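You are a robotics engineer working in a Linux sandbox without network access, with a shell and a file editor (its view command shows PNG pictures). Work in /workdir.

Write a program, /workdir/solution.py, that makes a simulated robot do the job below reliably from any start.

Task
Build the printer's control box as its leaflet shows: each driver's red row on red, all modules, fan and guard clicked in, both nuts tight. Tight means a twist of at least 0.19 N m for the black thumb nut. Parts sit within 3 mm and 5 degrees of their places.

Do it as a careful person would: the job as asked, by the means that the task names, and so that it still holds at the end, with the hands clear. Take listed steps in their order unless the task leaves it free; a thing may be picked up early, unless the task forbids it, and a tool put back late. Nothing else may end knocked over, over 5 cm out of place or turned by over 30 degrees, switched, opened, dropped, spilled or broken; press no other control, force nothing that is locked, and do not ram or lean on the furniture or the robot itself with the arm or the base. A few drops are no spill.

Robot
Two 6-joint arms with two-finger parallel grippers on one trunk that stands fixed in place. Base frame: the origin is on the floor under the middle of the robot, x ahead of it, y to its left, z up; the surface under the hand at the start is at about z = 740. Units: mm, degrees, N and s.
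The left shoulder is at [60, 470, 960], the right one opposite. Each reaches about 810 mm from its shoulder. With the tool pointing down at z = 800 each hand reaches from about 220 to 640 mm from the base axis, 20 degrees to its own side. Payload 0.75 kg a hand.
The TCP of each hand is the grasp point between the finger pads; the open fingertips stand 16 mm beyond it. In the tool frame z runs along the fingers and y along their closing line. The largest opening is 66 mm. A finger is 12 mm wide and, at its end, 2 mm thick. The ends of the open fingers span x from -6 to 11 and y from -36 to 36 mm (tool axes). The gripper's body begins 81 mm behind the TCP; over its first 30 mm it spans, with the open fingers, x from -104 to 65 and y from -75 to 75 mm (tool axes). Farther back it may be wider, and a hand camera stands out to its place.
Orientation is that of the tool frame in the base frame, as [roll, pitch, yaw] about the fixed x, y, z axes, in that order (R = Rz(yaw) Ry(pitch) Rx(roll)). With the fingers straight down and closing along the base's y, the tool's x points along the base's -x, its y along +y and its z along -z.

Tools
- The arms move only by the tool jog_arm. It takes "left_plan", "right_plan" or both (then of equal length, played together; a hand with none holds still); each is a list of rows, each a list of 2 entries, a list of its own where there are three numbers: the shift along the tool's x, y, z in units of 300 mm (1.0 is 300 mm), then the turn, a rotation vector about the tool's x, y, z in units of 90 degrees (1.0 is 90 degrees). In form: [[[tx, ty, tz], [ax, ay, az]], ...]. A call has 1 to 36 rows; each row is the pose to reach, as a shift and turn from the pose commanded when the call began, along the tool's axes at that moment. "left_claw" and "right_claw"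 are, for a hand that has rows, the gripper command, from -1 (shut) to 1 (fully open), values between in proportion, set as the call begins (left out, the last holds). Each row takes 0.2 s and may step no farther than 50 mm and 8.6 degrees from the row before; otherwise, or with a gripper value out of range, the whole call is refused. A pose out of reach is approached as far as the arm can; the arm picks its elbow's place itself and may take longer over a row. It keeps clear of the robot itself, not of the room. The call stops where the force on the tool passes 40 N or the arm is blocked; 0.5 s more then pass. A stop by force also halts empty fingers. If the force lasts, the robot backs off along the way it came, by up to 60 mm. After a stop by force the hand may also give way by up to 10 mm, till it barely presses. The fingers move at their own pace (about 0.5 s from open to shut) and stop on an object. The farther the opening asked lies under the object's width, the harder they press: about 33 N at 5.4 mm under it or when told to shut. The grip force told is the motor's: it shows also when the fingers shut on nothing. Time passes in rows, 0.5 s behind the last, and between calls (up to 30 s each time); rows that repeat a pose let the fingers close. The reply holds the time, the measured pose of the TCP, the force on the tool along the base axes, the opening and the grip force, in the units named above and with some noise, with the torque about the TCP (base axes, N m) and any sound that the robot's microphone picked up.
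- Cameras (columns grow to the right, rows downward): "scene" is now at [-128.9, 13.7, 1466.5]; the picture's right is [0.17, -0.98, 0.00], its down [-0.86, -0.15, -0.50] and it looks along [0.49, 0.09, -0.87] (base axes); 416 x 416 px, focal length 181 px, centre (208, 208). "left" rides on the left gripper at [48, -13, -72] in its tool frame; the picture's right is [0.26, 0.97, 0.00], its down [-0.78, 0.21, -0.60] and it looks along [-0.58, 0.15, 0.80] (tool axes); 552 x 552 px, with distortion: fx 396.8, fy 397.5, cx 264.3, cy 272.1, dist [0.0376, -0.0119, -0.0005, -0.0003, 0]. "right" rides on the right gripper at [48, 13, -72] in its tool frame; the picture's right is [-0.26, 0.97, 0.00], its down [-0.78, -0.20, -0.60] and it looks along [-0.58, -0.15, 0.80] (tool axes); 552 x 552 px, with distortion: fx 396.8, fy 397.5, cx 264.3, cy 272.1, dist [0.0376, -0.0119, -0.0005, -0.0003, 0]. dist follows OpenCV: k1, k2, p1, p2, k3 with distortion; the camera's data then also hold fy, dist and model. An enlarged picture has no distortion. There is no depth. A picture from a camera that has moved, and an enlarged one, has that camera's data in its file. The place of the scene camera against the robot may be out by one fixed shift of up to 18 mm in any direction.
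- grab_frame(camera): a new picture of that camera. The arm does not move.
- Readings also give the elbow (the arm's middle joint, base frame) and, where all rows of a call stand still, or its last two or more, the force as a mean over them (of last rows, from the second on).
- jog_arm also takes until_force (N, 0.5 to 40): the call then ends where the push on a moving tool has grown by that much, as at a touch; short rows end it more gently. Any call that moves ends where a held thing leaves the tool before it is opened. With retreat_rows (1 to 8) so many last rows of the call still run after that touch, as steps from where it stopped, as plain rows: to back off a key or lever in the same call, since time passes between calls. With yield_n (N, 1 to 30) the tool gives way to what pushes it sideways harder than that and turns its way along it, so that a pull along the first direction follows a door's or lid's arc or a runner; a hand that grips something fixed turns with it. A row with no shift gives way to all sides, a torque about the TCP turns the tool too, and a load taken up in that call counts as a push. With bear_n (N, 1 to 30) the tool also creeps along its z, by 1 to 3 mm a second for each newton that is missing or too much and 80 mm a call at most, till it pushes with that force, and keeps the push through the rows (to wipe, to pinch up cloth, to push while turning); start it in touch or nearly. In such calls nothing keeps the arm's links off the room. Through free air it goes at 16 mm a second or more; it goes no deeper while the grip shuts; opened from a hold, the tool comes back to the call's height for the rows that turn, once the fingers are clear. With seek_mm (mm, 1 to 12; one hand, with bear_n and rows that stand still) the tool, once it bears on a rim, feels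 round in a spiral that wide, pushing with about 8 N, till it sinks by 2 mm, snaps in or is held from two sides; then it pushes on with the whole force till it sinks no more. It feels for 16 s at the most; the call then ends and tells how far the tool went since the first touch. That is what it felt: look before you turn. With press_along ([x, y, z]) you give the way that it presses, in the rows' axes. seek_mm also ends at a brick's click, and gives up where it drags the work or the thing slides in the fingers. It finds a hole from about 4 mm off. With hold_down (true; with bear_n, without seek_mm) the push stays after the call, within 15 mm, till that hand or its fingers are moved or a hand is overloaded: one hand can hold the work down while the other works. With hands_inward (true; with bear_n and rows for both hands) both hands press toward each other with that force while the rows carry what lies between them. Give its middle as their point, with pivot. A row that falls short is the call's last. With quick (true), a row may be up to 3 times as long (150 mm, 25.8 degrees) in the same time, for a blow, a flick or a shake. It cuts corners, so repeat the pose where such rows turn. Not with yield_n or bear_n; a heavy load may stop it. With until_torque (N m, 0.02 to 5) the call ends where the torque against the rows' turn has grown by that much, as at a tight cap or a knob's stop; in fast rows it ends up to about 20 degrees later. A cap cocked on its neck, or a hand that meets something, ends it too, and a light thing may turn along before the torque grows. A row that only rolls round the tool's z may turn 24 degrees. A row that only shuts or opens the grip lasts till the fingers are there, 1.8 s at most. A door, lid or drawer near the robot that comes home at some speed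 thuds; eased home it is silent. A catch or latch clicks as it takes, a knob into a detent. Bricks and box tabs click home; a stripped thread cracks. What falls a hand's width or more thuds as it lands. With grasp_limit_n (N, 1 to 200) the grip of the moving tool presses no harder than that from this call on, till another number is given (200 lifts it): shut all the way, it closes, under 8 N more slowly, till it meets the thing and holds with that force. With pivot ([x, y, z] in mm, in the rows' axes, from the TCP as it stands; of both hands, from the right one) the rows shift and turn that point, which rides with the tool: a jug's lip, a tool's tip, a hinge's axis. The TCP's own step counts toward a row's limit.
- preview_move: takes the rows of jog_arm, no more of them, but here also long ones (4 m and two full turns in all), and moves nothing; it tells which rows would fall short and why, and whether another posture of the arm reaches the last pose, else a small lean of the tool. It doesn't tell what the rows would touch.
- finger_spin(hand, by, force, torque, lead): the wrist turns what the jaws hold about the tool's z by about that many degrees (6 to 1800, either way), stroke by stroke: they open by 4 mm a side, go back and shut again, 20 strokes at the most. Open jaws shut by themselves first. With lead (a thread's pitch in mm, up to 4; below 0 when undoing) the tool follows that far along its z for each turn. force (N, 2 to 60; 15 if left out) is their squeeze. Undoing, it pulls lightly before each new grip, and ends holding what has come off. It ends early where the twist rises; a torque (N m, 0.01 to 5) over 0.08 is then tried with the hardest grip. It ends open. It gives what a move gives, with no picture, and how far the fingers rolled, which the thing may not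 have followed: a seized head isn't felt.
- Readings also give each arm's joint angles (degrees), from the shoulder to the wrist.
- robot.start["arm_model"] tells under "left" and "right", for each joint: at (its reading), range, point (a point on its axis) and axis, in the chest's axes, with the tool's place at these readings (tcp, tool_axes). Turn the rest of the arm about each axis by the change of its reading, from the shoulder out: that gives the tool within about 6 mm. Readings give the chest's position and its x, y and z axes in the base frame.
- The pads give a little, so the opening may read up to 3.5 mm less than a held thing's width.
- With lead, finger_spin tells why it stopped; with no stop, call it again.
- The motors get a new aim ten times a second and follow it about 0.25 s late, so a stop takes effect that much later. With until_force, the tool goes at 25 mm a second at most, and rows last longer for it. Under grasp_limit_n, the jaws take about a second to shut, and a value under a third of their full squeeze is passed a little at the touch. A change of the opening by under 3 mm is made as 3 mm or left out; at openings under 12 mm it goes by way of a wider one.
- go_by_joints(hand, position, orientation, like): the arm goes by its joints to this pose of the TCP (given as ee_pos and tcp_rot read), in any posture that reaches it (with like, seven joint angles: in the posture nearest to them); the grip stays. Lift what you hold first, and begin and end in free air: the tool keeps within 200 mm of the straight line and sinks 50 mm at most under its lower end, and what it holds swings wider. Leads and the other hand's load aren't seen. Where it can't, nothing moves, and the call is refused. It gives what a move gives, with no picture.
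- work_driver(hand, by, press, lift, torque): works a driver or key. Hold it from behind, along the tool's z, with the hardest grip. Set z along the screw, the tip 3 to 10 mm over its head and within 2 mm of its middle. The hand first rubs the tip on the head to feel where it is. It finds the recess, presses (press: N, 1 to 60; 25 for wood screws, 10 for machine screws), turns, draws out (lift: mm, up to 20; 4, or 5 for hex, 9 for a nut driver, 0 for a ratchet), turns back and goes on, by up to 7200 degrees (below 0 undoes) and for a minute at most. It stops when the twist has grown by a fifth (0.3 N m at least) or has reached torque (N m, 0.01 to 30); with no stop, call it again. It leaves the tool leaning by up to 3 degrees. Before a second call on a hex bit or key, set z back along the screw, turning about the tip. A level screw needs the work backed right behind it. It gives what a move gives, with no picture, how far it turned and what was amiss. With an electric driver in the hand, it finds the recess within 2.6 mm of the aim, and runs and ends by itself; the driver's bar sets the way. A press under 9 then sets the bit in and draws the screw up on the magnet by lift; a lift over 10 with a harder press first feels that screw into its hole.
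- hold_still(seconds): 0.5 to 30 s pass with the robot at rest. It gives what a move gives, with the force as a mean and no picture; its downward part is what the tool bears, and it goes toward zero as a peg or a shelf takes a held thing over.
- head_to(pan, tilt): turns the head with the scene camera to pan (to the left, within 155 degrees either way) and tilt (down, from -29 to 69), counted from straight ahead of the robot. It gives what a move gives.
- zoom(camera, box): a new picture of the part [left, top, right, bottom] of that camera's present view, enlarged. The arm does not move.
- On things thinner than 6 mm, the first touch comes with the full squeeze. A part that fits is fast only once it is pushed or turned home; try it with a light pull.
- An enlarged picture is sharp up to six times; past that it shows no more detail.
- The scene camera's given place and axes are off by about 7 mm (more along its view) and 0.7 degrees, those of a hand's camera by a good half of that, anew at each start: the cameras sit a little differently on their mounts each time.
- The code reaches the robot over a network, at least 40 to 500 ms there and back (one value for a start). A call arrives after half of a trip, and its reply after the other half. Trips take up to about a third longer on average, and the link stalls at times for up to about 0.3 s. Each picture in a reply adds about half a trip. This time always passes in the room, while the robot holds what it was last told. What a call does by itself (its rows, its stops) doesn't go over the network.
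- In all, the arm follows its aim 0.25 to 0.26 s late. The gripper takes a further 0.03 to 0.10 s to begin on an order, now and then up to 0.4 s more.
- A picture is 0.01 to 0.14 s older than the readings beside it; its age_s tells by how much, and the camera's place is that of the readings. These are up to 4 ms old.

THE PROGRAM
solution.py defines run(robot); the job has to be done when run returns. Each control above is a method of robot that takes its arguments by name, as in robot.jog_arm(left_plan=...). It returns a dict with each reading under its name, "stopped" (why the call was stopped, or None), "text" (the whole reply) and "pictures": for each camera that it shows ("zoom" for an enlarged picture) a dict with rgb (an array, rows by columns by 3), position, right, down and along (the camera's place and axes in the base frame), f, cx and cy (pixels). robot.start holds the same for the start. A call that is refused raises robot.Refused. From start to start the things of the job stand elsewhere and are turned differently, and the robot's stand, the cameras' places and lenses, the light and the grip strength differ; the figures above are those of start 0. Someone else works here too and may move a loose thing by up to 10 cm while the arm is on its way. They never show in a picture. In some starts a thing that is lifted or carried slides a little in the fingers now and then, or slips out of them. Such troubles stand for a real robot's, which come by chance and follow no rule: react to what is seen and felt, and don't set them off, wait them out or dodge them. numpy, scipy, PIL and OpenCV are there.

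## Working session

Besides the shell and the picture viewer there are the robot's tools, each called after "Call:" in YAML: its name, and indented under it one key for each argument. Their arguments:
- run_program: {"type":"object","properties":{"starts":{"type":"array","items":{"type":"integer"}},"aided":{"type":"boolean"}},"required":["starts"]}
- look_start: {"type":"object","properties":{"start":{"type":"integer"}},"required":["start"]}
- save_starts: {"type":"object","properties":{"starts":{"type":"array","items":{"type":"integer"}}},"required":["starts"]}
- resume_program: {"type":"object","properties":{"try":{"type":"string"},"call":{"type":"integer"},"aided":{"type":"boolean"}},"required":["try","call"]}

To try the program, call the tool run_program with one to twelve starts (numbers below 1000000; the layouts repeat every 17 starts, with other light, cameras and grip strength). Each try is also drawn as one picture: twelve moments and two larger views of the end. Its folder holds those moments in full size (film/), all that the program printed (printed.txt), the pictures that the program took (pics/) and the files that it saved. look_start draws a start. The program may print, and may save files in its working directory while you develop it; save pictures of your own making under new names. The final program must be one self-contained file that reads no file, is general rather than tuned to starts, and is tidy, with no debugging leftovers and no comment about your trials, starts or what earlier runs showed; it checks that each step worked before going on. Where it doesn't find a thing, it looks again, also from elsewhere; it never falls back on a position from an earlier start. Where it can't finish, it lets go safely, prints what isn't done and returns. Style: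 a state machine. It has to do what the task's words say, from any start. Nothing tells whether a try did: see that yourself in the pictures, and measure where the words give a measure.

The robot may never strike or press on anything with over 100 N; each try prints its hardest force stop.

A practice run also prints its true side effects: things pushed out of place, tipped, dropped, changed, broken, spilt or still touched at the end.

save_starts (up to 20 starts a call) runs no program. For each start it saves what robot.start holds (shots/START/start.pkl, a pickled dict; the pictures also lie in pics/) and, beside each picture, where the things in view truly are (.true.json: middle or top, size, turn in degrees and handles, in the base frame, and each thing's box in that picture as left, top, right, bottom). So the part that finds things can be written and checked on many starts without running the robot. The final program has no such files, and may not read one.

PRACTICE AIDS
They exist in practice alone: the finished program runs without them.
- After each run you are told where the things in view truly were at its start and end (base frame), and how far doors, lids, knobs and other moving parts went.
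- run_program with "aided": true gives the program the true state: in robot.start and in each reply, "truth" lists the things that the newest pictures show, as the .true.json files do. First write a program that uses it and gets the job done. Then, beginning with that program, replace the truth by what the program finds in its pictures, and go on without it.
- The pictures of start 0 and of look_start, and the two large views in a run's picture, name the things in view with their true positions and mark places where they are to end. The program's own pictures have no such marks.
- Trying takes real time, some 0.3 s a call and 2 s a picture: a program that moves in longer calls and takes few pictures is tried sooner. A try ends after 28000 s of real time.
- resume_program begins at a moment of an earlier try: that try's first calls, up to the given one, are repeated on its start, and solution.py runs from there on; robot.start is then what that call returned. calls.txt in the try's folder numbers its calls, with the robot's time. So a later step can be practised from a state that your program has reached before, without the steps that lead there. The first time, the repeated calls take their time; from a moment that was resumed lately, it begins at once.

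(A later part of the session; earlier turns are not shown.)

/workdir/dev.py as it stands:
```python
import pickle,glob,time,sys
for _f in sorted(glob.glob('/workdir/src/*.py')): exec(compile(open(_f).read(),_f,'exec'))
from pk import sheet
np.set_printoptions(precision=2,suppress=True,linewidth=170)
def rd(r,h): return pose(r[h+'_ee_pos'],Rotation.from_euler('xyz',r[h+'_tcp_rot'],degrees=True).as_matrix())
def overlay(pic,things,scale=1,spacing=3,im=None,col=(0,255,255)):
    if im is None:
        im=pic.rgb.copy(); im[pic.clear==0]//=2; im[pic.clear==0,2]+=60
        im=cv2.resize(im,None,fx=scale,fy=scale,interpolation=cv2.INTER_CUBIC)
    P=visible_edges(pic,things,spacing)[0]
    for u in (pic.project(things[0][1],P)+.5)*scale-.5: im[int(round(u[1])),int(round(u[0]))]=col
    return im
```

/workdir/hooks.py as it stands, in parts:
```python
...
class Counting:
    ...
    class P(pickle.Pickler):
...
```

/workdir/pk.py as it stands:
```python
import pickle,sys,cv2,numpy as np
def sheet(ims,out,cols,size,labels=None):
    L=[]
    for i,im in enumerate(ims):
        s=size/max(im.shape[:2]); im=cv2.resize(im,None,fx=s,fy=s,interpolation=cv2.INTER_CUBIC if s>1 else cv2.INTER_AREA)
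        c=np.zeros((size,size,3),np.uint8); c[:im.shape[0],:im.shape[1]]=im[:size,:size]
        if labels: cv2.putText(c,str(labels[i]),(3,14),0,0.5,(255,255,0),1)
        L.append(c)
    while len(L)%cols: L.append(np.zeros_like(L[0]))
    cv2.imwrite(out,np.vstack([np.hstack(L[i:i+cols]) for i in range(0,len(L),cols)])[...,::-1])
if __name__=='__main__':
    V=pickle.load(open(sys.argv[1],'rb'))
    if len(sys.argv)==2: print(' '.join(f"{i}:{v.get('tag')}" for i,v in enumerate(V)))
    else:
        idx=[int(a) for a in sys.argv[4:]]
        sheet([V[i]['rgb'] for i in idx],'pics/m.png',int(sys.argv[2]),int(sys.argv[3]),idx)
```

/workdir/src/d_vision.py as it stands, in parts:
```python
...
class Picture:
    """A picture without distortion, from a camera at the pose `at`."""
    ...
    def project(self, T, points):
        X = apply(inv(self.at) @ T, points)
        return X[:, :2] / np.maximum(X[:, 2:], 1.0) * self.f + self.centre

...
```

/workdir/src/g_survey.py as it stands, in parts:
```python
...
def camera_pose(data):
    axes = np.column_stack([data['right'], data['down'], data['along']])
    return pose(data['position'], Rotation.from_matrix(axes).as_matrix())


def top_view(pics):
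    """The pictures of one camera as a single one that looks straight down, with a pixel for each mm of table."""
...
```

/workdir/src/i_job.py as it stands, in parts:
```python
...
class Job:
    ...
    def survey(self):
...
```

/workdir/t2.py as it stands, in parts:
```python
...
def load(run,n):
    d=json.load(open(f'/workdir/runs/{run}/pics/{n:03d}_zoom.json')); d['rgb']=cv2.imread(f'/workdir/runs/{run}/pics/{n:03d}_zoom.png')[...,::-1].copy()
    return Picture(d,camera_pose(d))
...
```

Call:
run_program:
  starts: [4]

```text
start 4: the program ran to its end; ended at 307 s after 171 calls; force stops 0; side effects: none; picture: runs/032_start4/film.png
truly, at the start (base frame, mm): steel base plate middle [455.0, 71.0, 775.0], turned -95.0 degrees; main board middle [421.0, 303.0, 766.0], turned -89.0 degrees; vented hood middle [665.0, 334.0, 772.0], turned -72.0 degrees; motor driver middle [518.0, -133.0, 761.0], turned -100.0 degrees; motor driver middle [512.0, -172.0, 761.0], turned -100.0 degrees; motor driver middle [505.0, -212.0, 761.0], turned -100.0 degrees; motor driver middle [498.0, -251.0, 761.0], turned -100.0 degrees; motor driver middle [453.0, -243.0, 761.0], turned -100.0 degrees; radio module middle [473.0, -125.0, 757.0], turned -100.0 degrees; heat sink middle [466.0, -164.0, 758.0], turned -100.0 degrees; heater relay middle [459.0, -204.0, 759.0], turned -100.0 degrees; terminal block middle [428.0, -117.0, 759.0], turned -100.0 degrees; terminal block middle [421.0, -156.0, 759.0], turned -100.0 degrees; red blade fuse middle [414.0, -196.0, 760.0], turned -100.0 degrees; yellow blade fuse middle [407.0, -235.0, 760.0], turned -100.0 degrees; cooling fan middle [639.0, 115.0, 750.0], turned -114.0 degrees
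truly, at the end (base frame, mm): steel base plate middle [303.0, 37.0, 775.0], turned -85.0 degrees; main board middle [303.0, 38.0, 770.0], turned -85.0 degrees; vented hood middle [665.0, 334.0, 772.0], turned -72.0 degrees; motor driver middle [340.0, 99.0, 774.0], turned -85.0 degrees; motor driver middle [342.0, 70.0, 774.0], turned -85.0 degrees; terminal block middle [428.0, -117.0, 759.0], turned -100.0 degrees; cooling fan middle [639.0, 115.0, 750.0], turned -114.0 degrees; fan guard middle [597.0, 30.0, 745.0], turned -88.0 degrees; board rest middle [421.0, 302.0, 747.0], turned -89.0 degrees; module holder middle [463.0, -184.0, 748.0], turned -100.0 degrees; peg strip middle [604.0, -65.0, 750.0], turned -73.0 degrees; folded yellow t-shirt middle [382.0, 785.0, 771.0], turned -89.0 degrees
```

```bash
cd /workdir && ./L | sed -n '/== state calibrated/,$p' | cut -c1-170
```

```text
== state calibrated at call 70
 c71 l move err [1.24 1.03 -1.7 0.35 -0.11 0.47] F[-12 13 -1] gap 66.0/0
 v22 c72 look doubt 5 share 0.59 moved [-0.32 -1.16 -0.29 0.08 -0.09 0.04] 0.3s
 c73 l move err [1.05 1.51 -0 -0.04 -0.12 -0.45] F[1 -2 4] gap 29.9/0
 v23 c74 look doubt 15 share 0.77 moved [0.16 -0.01 0.13 -0.03 -0.07 0.03] 0.3s
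 c75 l move err [1.55 -0.27 1.13 -0.03 -0.31 0.54] F[-8 5 3] gap 29.9/0
 v24 c76 look doubt 3 share 0.68 moved [-0.65 -0.3 0.4 -0.08 -0.01 -0.04] 0.3s
 c77 l slide [-0.06 -5.87 -11.82] F[-8 5 3] gap 29.9/0
 c78 l slide [0.69 -3.56 -12.7] F[-7 6 5] gap 29.9/0
 c79 l slide [-0.27 -1.35 -9.28] F[-8 5 4] gap 29.9/0
 c80 l claw 0 F[-4 4 5] gap 15.0/33
 v25 c81 look_in_hand doubt 2 share 0.54 moved [-0.61 0.06 -0.34 -0.24 0.1 -0.08] 0.4s
 c82 l move err [0.78 -0.17 -1.92 0.2 0.35 -0.19] F[-0 1 -10] gap 15.0/34
 v26 c83 look_in_hand doubt 2 share 0.53 moved [-0.61 0.06 -0.34 -0.27 0.09 -0.08] 0.4s
 c84 l move err [-2.35 1.89 0.26 0.07 -0.05 -0] F[-13 15 -3] gap 15.0/33
 v27 c85 look_in_hand doubt 2 share 0.53 moved [0.03 -0.02 -0.02 0.01 -0.02 0.02] 0.3s
 c86 l move err [0.05 -1.02 -0.42 0.11 -0.02 -0.32] proud [0.59 9.93 74.29] F[3 -2 3] gap 15.0/33
 v28 c87 look_in_hand doubt 2 share 0.53 moved [0.04 -0.02 -0.01 -0.01 0.02 0.02] 0.4s
 c88 l slide [-4.89 1.33 -10.61] proud [-1.11 3.41 59.13] F[4 -6 2] gap 15.0/33
 c89 l slide [-1.2 -0.81 -1.44] proud [-0.03 2.91 58.8] F[2 -1 1] gap 15.0/33
 c90 l slide [-2.03 0.27 -4.31] proud [0.48 0.77 54.6] F[4 -4 3] gap 15.0/33
 c91 l slide [-0.65 0.63 -1.9] proud [-0.02 0.4 53.41] F[2 -1 4] gap 15.0/34
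 c91 l close_in miss [-0.32 0.09 -0.71] askew [0.3 0.14 -0.31] proud [-0.02 0.4 53.41] F[2 -1 4] gap 15.0/34
 c92 l wiggle 4 off [-1.43 1.26 -5.38] proud [-1.21 -1.46 47.32] F[-4 6 -0] gap 15.0/33
 v29 c93 look_in_hand doubt 2 share 0.54 moved [0.16 0.03 -0.18 -0.23 -0.12 -0.22] 0.4s
 c94 l slide [-0 -0 -47.5] off [-1.04 -0.02 -48.51] proud [-0.06 -1 4.38] F[2 -2 3] gap 15.0/33
 c95 l slide [-0 -0 -2] off [-1.17 0.09 -50.81] proud [-0.15 -1.14 2.07] F[0 -1 4] gap 15.0/34
[array([290 , 76.6, 740]), array([290., 20., 740])]
 c96 l move err [10.62 9.75 -2.31 1.4 -0.18 1.2] F[-3 27 7] gap 15.0/33
 c97 l rest F[-4 13 -0] gap 15.0/33
 c98 l claw 29.9 F[-2 4 0] gap 29.9/0
 c99 l move err [1.17 -0.93 -0.2 -0.04 -0.13 0.12] F[-0 1 -8] gap 29.9/0
 v30 c100 look doubt 8 share 0.69 moved [-0.01 8.65 1.97 -0.11 0.06 4.4] 0.5s
 c101 l move err [0.73 -0.62 0.92 -0.08 -0.05 -0.12] F[-4 -2 -7] gap 29.9/0
== state pulled at call 101
driver 1 tilt 23.99999999999997
 c102 r move err [1.8 -3.2 -2.64 -0.13 0.04 0.14] F[2 0 5] gap 29.0/0
 v31 c103 look doubt 15 share 0.82 moved [-0.14 0.14 0.54 -0.22 0.14 0.02] 0.3s
 c104 r move err [1.28 0.51 1.52 -0.13 -0 -0.12] F[-8 -5 4] gap 29.0/0
 v32 c105 look doubt 3 share 0.77 moved [-0.13 -0.11 0.11 -0.23 -0.06 -0.04] 0.3s
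 c106 r slide [0.47 5.35 -12.76] F[-12 -8 4] gap 29.0/0
 c107 r slide [0.92 3.2 -8.25] F[-12 -8 4] gap 29.0/0
 c108 r slide [0.94 1.94 -5.13] F[-12 -6 4] gap 29.0/0
 c109 r claw 0 F[-9 -5 5] gap 13.8/33
 v33 c110 look_in_hand doubt 2 share 0.79 moved [-0.77 0.04 -0.19 0.09 -0.39 -0.38] 0.3s
 c111 r move err [0.38 0.21 -0.02 -0.15 -0.32 -0.36] F[6 3 -8] gap 13.8/33
 v34 c112 look_in_hand doubt 2 share 0.83 moved [-0.84 -0.03 -0.14 0.04 -0.56 -0.4] 0.3s
 c113 r move err [-2.39 -1.21 -0.06 -0.07 0.09 0.52] proud [18.39 -0.88 77.4] F[2 2 5] gap 13.8/33
 v35 c114 look doubt 10 share 0.72 moved [-1.14 1.03 0.4 -0.14 -0.03 -0.26] 0.3s
 v36 c114 look_in_hand doubt 2 share 0.78 moved [-0.08 -0.04 0.28 -0.01 0.16 -0.04] 0.3s
 c115 r move err [-1.2 1.23 2.3 0.5 0.46 -0.41] proud [9.07 -0.05 31.81] F[-10 -17 2] gap 13.8/33
 v37 c116 look doubt 2 share 0.64 moved [-0.02 -0.09 0.12 0.09 0.03 0.07] 0.3s
 v38 c116 look_in_hand doubt 2 share 0.79 moved [-0.08 -0.02 0.26 0 0.13 -0.05] 0.3s
 c117 r slide [0.24 3.44 -13.19] proud [5.25 0.51 17.92] F[-10 -16 3] gap 13.8/33
 c118 r slide [-0.49 2.85 -5.41] proud [1.02 -0.36 12.21] F[-10 -18 3] gap 13.8/33
 c119 r slide [0.46 0.21 -2.91] proud [0.5 -0.46 8.42] F[-9 -17 4] gap 13.8/33
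 c120 r slide [0.44 0.54 -0.92] proud [0.2 -0.43 8.32] F[-8 -15 3] gap 13.8/32
 c120 r close_in miss [0.44 0.24 -0.82] askew [0.07 0.28 -0.42] proud [0.2 -0.43 8.32] F[-8 -15 3] gap 13.8/32
== state offered at call 120
 c121 r slide [-0 -0 -3] off [-0.25 -0.39 -2.17] proud [0.35 -0.26 5.33] F[-10 -16 3] gap 13.8/33
 c122 r slide [-0 -0 -3] off [0.69 1.08 -2.56] proud [-0.97 0.79 4.94] F[-3 -5 4] gap 13.8/33
 c123 r slide [-0 -0 -3] off [0.55 1.27 -5.27] proud [-1.17 0.66 2.23] F[-3 -5 6] gap 13.8/32
 c124 r bear 5 off [0.72 1.53 -5.37] proud [-1.41 0.86 2.13] F[-8 -13 9] gap 13.8/33
 c125 r bear 5 off [0.72 1.58 -5.49] proud [-1.48 0.87 2.01] F[-10 -16 12] gap 13.8/33
 c126 r bear 5 off [0.82 1.65 -5.67] proud [-1.53 0.95 1.83] F[-2 -3 16] gap 13.8/32
 <127 jog_arm> heard: snap
 c127 r bear 5 off [0.66 1.14 -6.36] proud [-1.05 0.75 1.14] F[8 11 18] gap 13.8/33
 c128 r bear 5 off [0.66 1.04 -6.36] proud [-0.96 0.74 1.14] F[0 0 22] gap 13.8/33
 c129 r bear 5 off [0.75 1.16 -6.53] proud [-1.07 0.82 0.96] F[9 13 26] gap 13.8/33
 c130 r rest off [0.34 0.99 -6.14] F[2 1 -1] gap 13.8/33
 c131 r claw 28.8 off [0.32 1.35 -5.94] F[5 7 -1] gap 28.8/0
 c132 r move err [0.26 0.94 -1.36 -0.25 0.26 -0.35] F[-0 1 -7] gap 28.8/0
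 v39 c133 look doubt 2 share 0.70 moved [0.22 1.57 1.47 -0.72 0 -0.15] 0.2s
 v40 c133 run doubt 2 share 0.82 moved [-0.02 -0.31 0.67 0.6 -0.14 -0.28] 0.3s
== state done at call 133
driver 2 tilt 17.99999999999997
 c134 r move err [0.09 0.16 -2.14 0.3 0.05 0.35] F[1 1 5] gap 28.8/0
 v41 c135 look doubt 15 share 0.72 moved [0.31 0.31 0.25 -0.2 0.01 -0.01] 0.3s
 c136 r move err [-1.27 -0.35 1.01 -0.1 0.26 0.18] F[-12 -7 2] gap 28.8/0
 v42 c137 look doubt 3 share 0.68 moved [0.24 0.01 0.04 -0.13 -0.02 -0.04] 0.4s
 c138 r slide [3.68 6.23 -12.17] F[-12 -6 3] gap 28.8/0
 c139 r slide [-0.18 1.65 -8.93] F[-10 -5 4] gap 28.8/0
 c140 r slide [-0.35 2.54 -4.72] F[-11 -7 4] gap 28.8/0
 c141 r claw 0 F[-7 -4 4] gap 13.8/33
 v43 c142 look_in_hand doubt 2 share 0.77 moved [-0.8 -0.03 -0.44 -0.03 -0.13 -0.09] 0.3s
 c143 r move err [0.65 -0.25 -0.61 -0.18 -0.04 -0.35] F[-0 -0 -8] gap 13.8/33
 v44 c144 look_in_hand doubt 2 share 0.84 moved [-0.85 -0.01 -0.33 -0.11 -0.07 -0.16] 0.2s
 c145 r move err [0.47 0.37 1.53 0.17 -0.12 -0.11] F[2 3 5] gap 13.8/33
 v45 c146 look doubt 10 share 0.64 moved [0.16 0.32 0.24 0.09 -0.19 -0.17] 0.2s
 v46 c146 look_in_hand doubt 2 share 0.75 moved [-0.05 -0.04 0.22 -0.06 0.11 -0.11] 0.2s
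 c147 r move err [0.53 0.57 0.32 0.23 -0.12 0.25] proud [9.89 1.83 29.83] F[-9 -16 2] gap 13.8/33
 v47 c148 look doubt 2 share 0.64 moved [-0.28 -0.5 0.39 0.06 0.05 0.07] 0.4s
 v48 c148 look_in_hand doubt 2 share 0.81 moved [-0.01 0.04 0.16 -0.05 0.17 -0.1] 0.2s
 c149 r slide [-1.83 4.06 -11.2] proud [5.43 -0.14 18.62] F[-8 -16 2] gap 13.8/33
 c150 r slide [0.03 3.06 -6.11] proud [1.56 -0.29 12.4] F[-9 -15 2] gap 13.8/33
 c151 r slide [0.25 0.71 -3.1] proud [1.51 -0.1 9.21] F[-9 -14 3] gap 13.8/33
 c152 r slide [-0.1 1.5 -1.71] proud [-1.2 1.14 8.1] F[-11 -17 2] gap 13.8/33
 c152 r close_in miss [-1.09 -1.33 -0.6] askew [0.35 -0.55 0.29] proud [-1.2 1.14 8.1] F[-11 -17 2] gap 13.8/33
 c153 r move err [-0.64 0.09 -0.54 -0.13 0.33 -0.11] proud [-1.33 0.35 27.55] F[1 1 -6] gap 13.8/33
 c154 r move err [0.56 0.68 1.1 0.02 -0.19 -0.16] proud [9.88 1.74 30.61] F[-9 -14 3] gap 13.8/33
 c155 r slide [-1.67 4.51 -12.1] off [1.72 -5.55 10.31] proud [5.65 1.17 17.81] F[-9 -15 3] gap 13.8/33
 c156 r slide [-1.26 3.18 -5.31] off [-0.07 -2.54 4.21] proud [2.5 -0.33 11.71] F[-10 -16 4] gap 13.8/33
 c157 r slide [0.24 1.69 -2.41] off [-0.28 -0.69 2.09] proud [0.65 -0.36 9.59] F[-10 -16 3] gap 13.8/33
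 c158 r slide [0.28 0.69 -2.09] off [-0.48 0.06 -0.01] proud [-0.11 -0.49 7.49] F[-10 -16 3] gap 13.8/33
 c158 r close_in miss [0.48 -0.06 0.01] askew [-0.04 -0.09 -0.07] proud [-0.11 -0.49 7.49] F[-10 -16 3] gap 13.8/33
== state offered at call 158
 c159 r slide [-0 -0 -3] off [-0.68 0.63 -1.6] proud [-0.69 -0.64 5.9] F[-6 -12 6] gap 13.8/33
 c160 r slide [-0 -0 -3] off [-0.58 0.73 -1.7] proud [-0.78 -0.53 5.8] F[-6 -14 8] gap 13.8/33
 c161 r slide [-0 -0 -3] off [-0.38 0.83 -1.8] proud [-0.87 -0.33 5.7] F[-6 -14 12] gap 13.8/33
 c162 r bear 5 off [0.83 0.91 -5.59] proud [-0.8 0.86 1.91] F[3 1 13] gap 13.8/33
 c163 r bear 5 off [0.83 0.8 -5.69] proud [-0.7 0.85 1.81] F[-8 -15 13] gap 13.8/33
 c164 r bear 5 off [0.98 0.81 -5.78] proud [-0.69 0.99 1.72] F[-1 -3 18] gap 13.8/33
 <165 jog_arm> heard: snap
 c165 r bear 5 off [0.49 0.43 -6.85] proud [-0.4 0.46 0.65] F[-7 -10 18] gap 13.8/33
 c166 r bear 5 off [0.46 0.45 -6.86] proud [-0.43 0.45 0.64] F[-5 -8 23] gap 13.8/33
 c167 r bear 5 off [0.61 0.46 -6.94] proud [-0.43 0.59 0.56] F[2 2 28] gap 13.8/33
 c168 r rest off [0.29 0.5 -6.68] F[10 14 1] gap 13.8/33
 c169 r claw 28.8 off [0.05 0.45 -7.19] F[8 12 -1] gap 28.8/0
 c170 r move err [0.02 -0.7 -1.1 0.07 -0.1 -0.56] F[-1 0 -7] gap 28.8/0
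 v49 c171 look doubt 2 share 0.66 moved [0.34 0.35 0.88 -0.11 -0.46 -0.04] 0.3s
 v50 c171 run doubt 2 share 0.82 moved [-0.04 -0.18 0.36 0.15 0.05 0.09] 0.2s
== state done at call 171
```

```bash
cd /workdir
cat s1.py | head -30; python - <<'E'
import pickle
d=pickle.load(open('/workdir/runs/006_start0/survey.pkl','rb')); print(type(d), (list(d.keys()) if isinstance(d,dict) else len(d)))
f=pickle.load(open('/workdir/found.pkl','rb')); print(type(f), list(f[0].keys()) if isinstance(f[0],dict) else f[0])
E
```

```text
exec(open('dev.py').read())
K=[('vented hood',hood_shape(),740,range(-135,-44,15)),('main board',board_shape(),755.6,range(-135,-44,15)),('steel base plate',plate_shape(),740,range(-135,-44,15)),
('holder',holder_shape(),740,range(-135,-44,15)),('strip',strip_shape(),740,range(0,180,15)),('cooling fan',fan_shape(),740,range(0,90,15)),('fan guard',guard_shape(),740,range(0,90,15)),('nut',nut_shape(),740,[0]),('nut',nut_shape(),740,[0])]
ims=[];R={}
for s in map(int,sys.argv[1:]):
    f=sorted(glob.glob(f'runs/00[67]_start{s}/survey.pkl'))[-1]; P,TR=pickle.load(open(f,'rb'))
    t0=time.time(); V=top_view([Picture(p,camera_pose(p)) for p in P[1:]]); im=V.rgb.copy(); txt=''
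    for n,S,z,yaws in K:
        DBG.clear(); T,m=search(V,S,[flat(0,0,z,a) for a in yaws])
        other=max([d[4] for d in DBG if norm((d[0]-T)[:2,3])>20]+[0]); b=[d for d in DBG if d[4]==m][0]
        txt+=' %s %.2f(%.1f %.1f %.1f)/%.2f'%(n.split()[-1],m,*b[1:4],other)
        overlay(V,[(S,T)],im=im,spacing=2); [V.hide(T,c,1) for c in S.corners()]; R.setdefault(s,[]).append((n,T))
    print(s,txt,'%.1fs'%(time.time()-t0)); ims.append(im[120:760,:])
cv2.imwrite('pics/m.png',np.vstack([np.hstack(ims[i:i+2]) for i in range(0,min(4,len(ims))//2*2,2)])[...,::-1])
pickle.dump(R,open('found.pkl','wb'))
<class 'tuple'> 2
<class 'dict'> [('vented hood', array([[ 7.00711866e-02,  9.97541898e-01, -4.37614822e-04,
         6.41661755e+02],
       [-9.97541970e-01,  7.00710823e-02, -2.49333533e-04,
         3.07213933e+02],
       [-2.18056501e-04,  4.54010248e-04,  9.99999873e-01,
         7.40006584e+02],
       [ 0.00000000e+00,  0.00000000e+00,  0.00000000e+00,
         1.00000000e+00]])), ('main board', array([[-6.95040955e-02,  9.97581636e-01, -2.47307535e-04,
         4.76605238e+02],
       [-9.97581624e-01, -6.95041629e-02, -2.75249573e-04,
         3.48482969e+02],
       [-2.91772822e-04,  2.27578480e-04,  9.99999932e-01,
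         7.55605778e+02],
       [ 0.00000000e+00,  0.00000000e+00,  0.00000000e+00,
         1.00000000e+00]])), ('steel base plate', array([[ 4.30313502e-02,  9.99073052e-01, -1.15781813e-03,
         4.93520964e+02],
       [-9.99073721e-01,  4.30313791e-02,  7.71921404e-08,
         7.30014599e+01],
       [ 4.98996313e-05,  1.15674234e-03,  9.99999330e-01,
         7.40008464e+02],
       [ 0.00000000e+00,  0.00000000e+00,  0.00000000e+00,
         1.00000000e+00]])), ('holder', array([[ 3.53858162e-01,  9.35298898e-01, -6.10746201e-04,
         4.57650840e+02],
       [-9.35298967e-01,  3.53858382e-01,  2.97335542e-04,
        -1.58183692e+02],
       [ 4.94215267e-04,  4.66015682e-04,  9.99999769e-01,
         7.40007515e+02],
       [ 0.00000000e+00,  0.00000000e+00,  0.00000000e+00,
         1.00000000e+00]])), ('strip', array([[-2.67046433e-01, -9.63683663e-01,  3.20316044e-05,
         6.26552869e+02],
       [ 9.63683656e-01, -2.67046427e-01,  1.33819393e-04,
        -7.63129067e+01],
       [-1.20405637e-04,  6.66043251e-05,  9.99999991e-01,
         7.40004113e+02],
       [ 0.00000000e+00,  0.00000000e+00,  0.00000000e+00,
         1.00000000e+00]])), ('cooling fan', array([[ 9.99702106e-01, -2.44059704e-02, -2.17328646e-04,
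         6.70422189e+02],
       [ 2.44059970e-02,  9.99702122e-01,  1.20774762e-04,
         1.35780649e+02],
       [ 2.14316283e-04, -1.26042907e-04,  9.99999969e-01,
         7.40002645e+02],
       [ 0.00000000e+00,  0.00000000e+00,  0.00000000e+00,
         1.00000000e+00]])), ('fan guard', array([[ 9.72660679e-01, -2.32230821e-01, -2.20102818e-04,
         6.30212300e+02],
       [ 2.32230827e-01,  9.72660703e-01, -1.87342555e-06,
         2.19200275e+01],
       [ 2.14520429e-04, -4.92924521e-05,  9.99999976e-01,
         7.40002687e+02],
       [ 0.00000000e+00,  0.00000000e+00,  0.00000000e+00,
         1.00000000e+00]])), ('nut', array([[ 9.97608140e-01,  6.91230537e-02,  5.14187765e-05,
         6.04658515e+02],
       [-6.91230527e-02,  9.97608141e-01, -1.97120808e-05,
        -1.71897666e+02],
       [-5.26583493e-05,  1.61107095e-05,  9.99999998e-01,
         7.39999338e+02],
       [ 0.00000000e+00,  0.00000000e+00,  0.00000000e+00,
         1.00000000e+00]])), ('nut', array([[ 9.98205778e-01,  5.98767379e-02,  2.85578058e-05,
         6.33554690e+02],
       [-5.98767376e-02,  9.98205778e-01, -1.12069296e-05,
        -2.22781262e+02],
       [-2.91776011e-05,  9.47687360e-06,  1.00000000e+00,
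         7.39999321e+02],
       [ 0.00000000e+00,  0.00000000e+00,  0.00000000e+00,
         1.00000000e+00]]))]
```

```bash
cd /workdir && cat > t4.py <<'E'
from dev import *
ims=[];V={}
for s in range(17):
    f=sorted(glob.glob(f'runs/00[67]_start{s}/survey.pkl'))[-1]; P,TR=pickle.load(open(f,'rb'))
    v=top_view([Picture(p,camera_pose(p)) for p in P[1:]]); V[s]=v
    im=v.rgb.copy()
    for x in (600,700,800):
        u=v.project(np.eye(4),[(x,0,740)])[0]; im[int(u[1]),::6]=(0,255,255)
    im=np.ascontiguousarray(im[60:400,60:900]); cv2.putText(im,str(s),(5,30),0,1,(255,255,0),2)
    ims.append(cv2.resize(im,None,fx=.55,fy=.55,interpolation=cv2.INTER_AREA))
ims.append(ims[0]*0)
cv2.imwrite('pics/m.png',np.vstack([np.hstack(ims[i:i+3]) for i in range(0,18,3)])[...,::-1])
E
python t4.py
```

```text
(no output)
```

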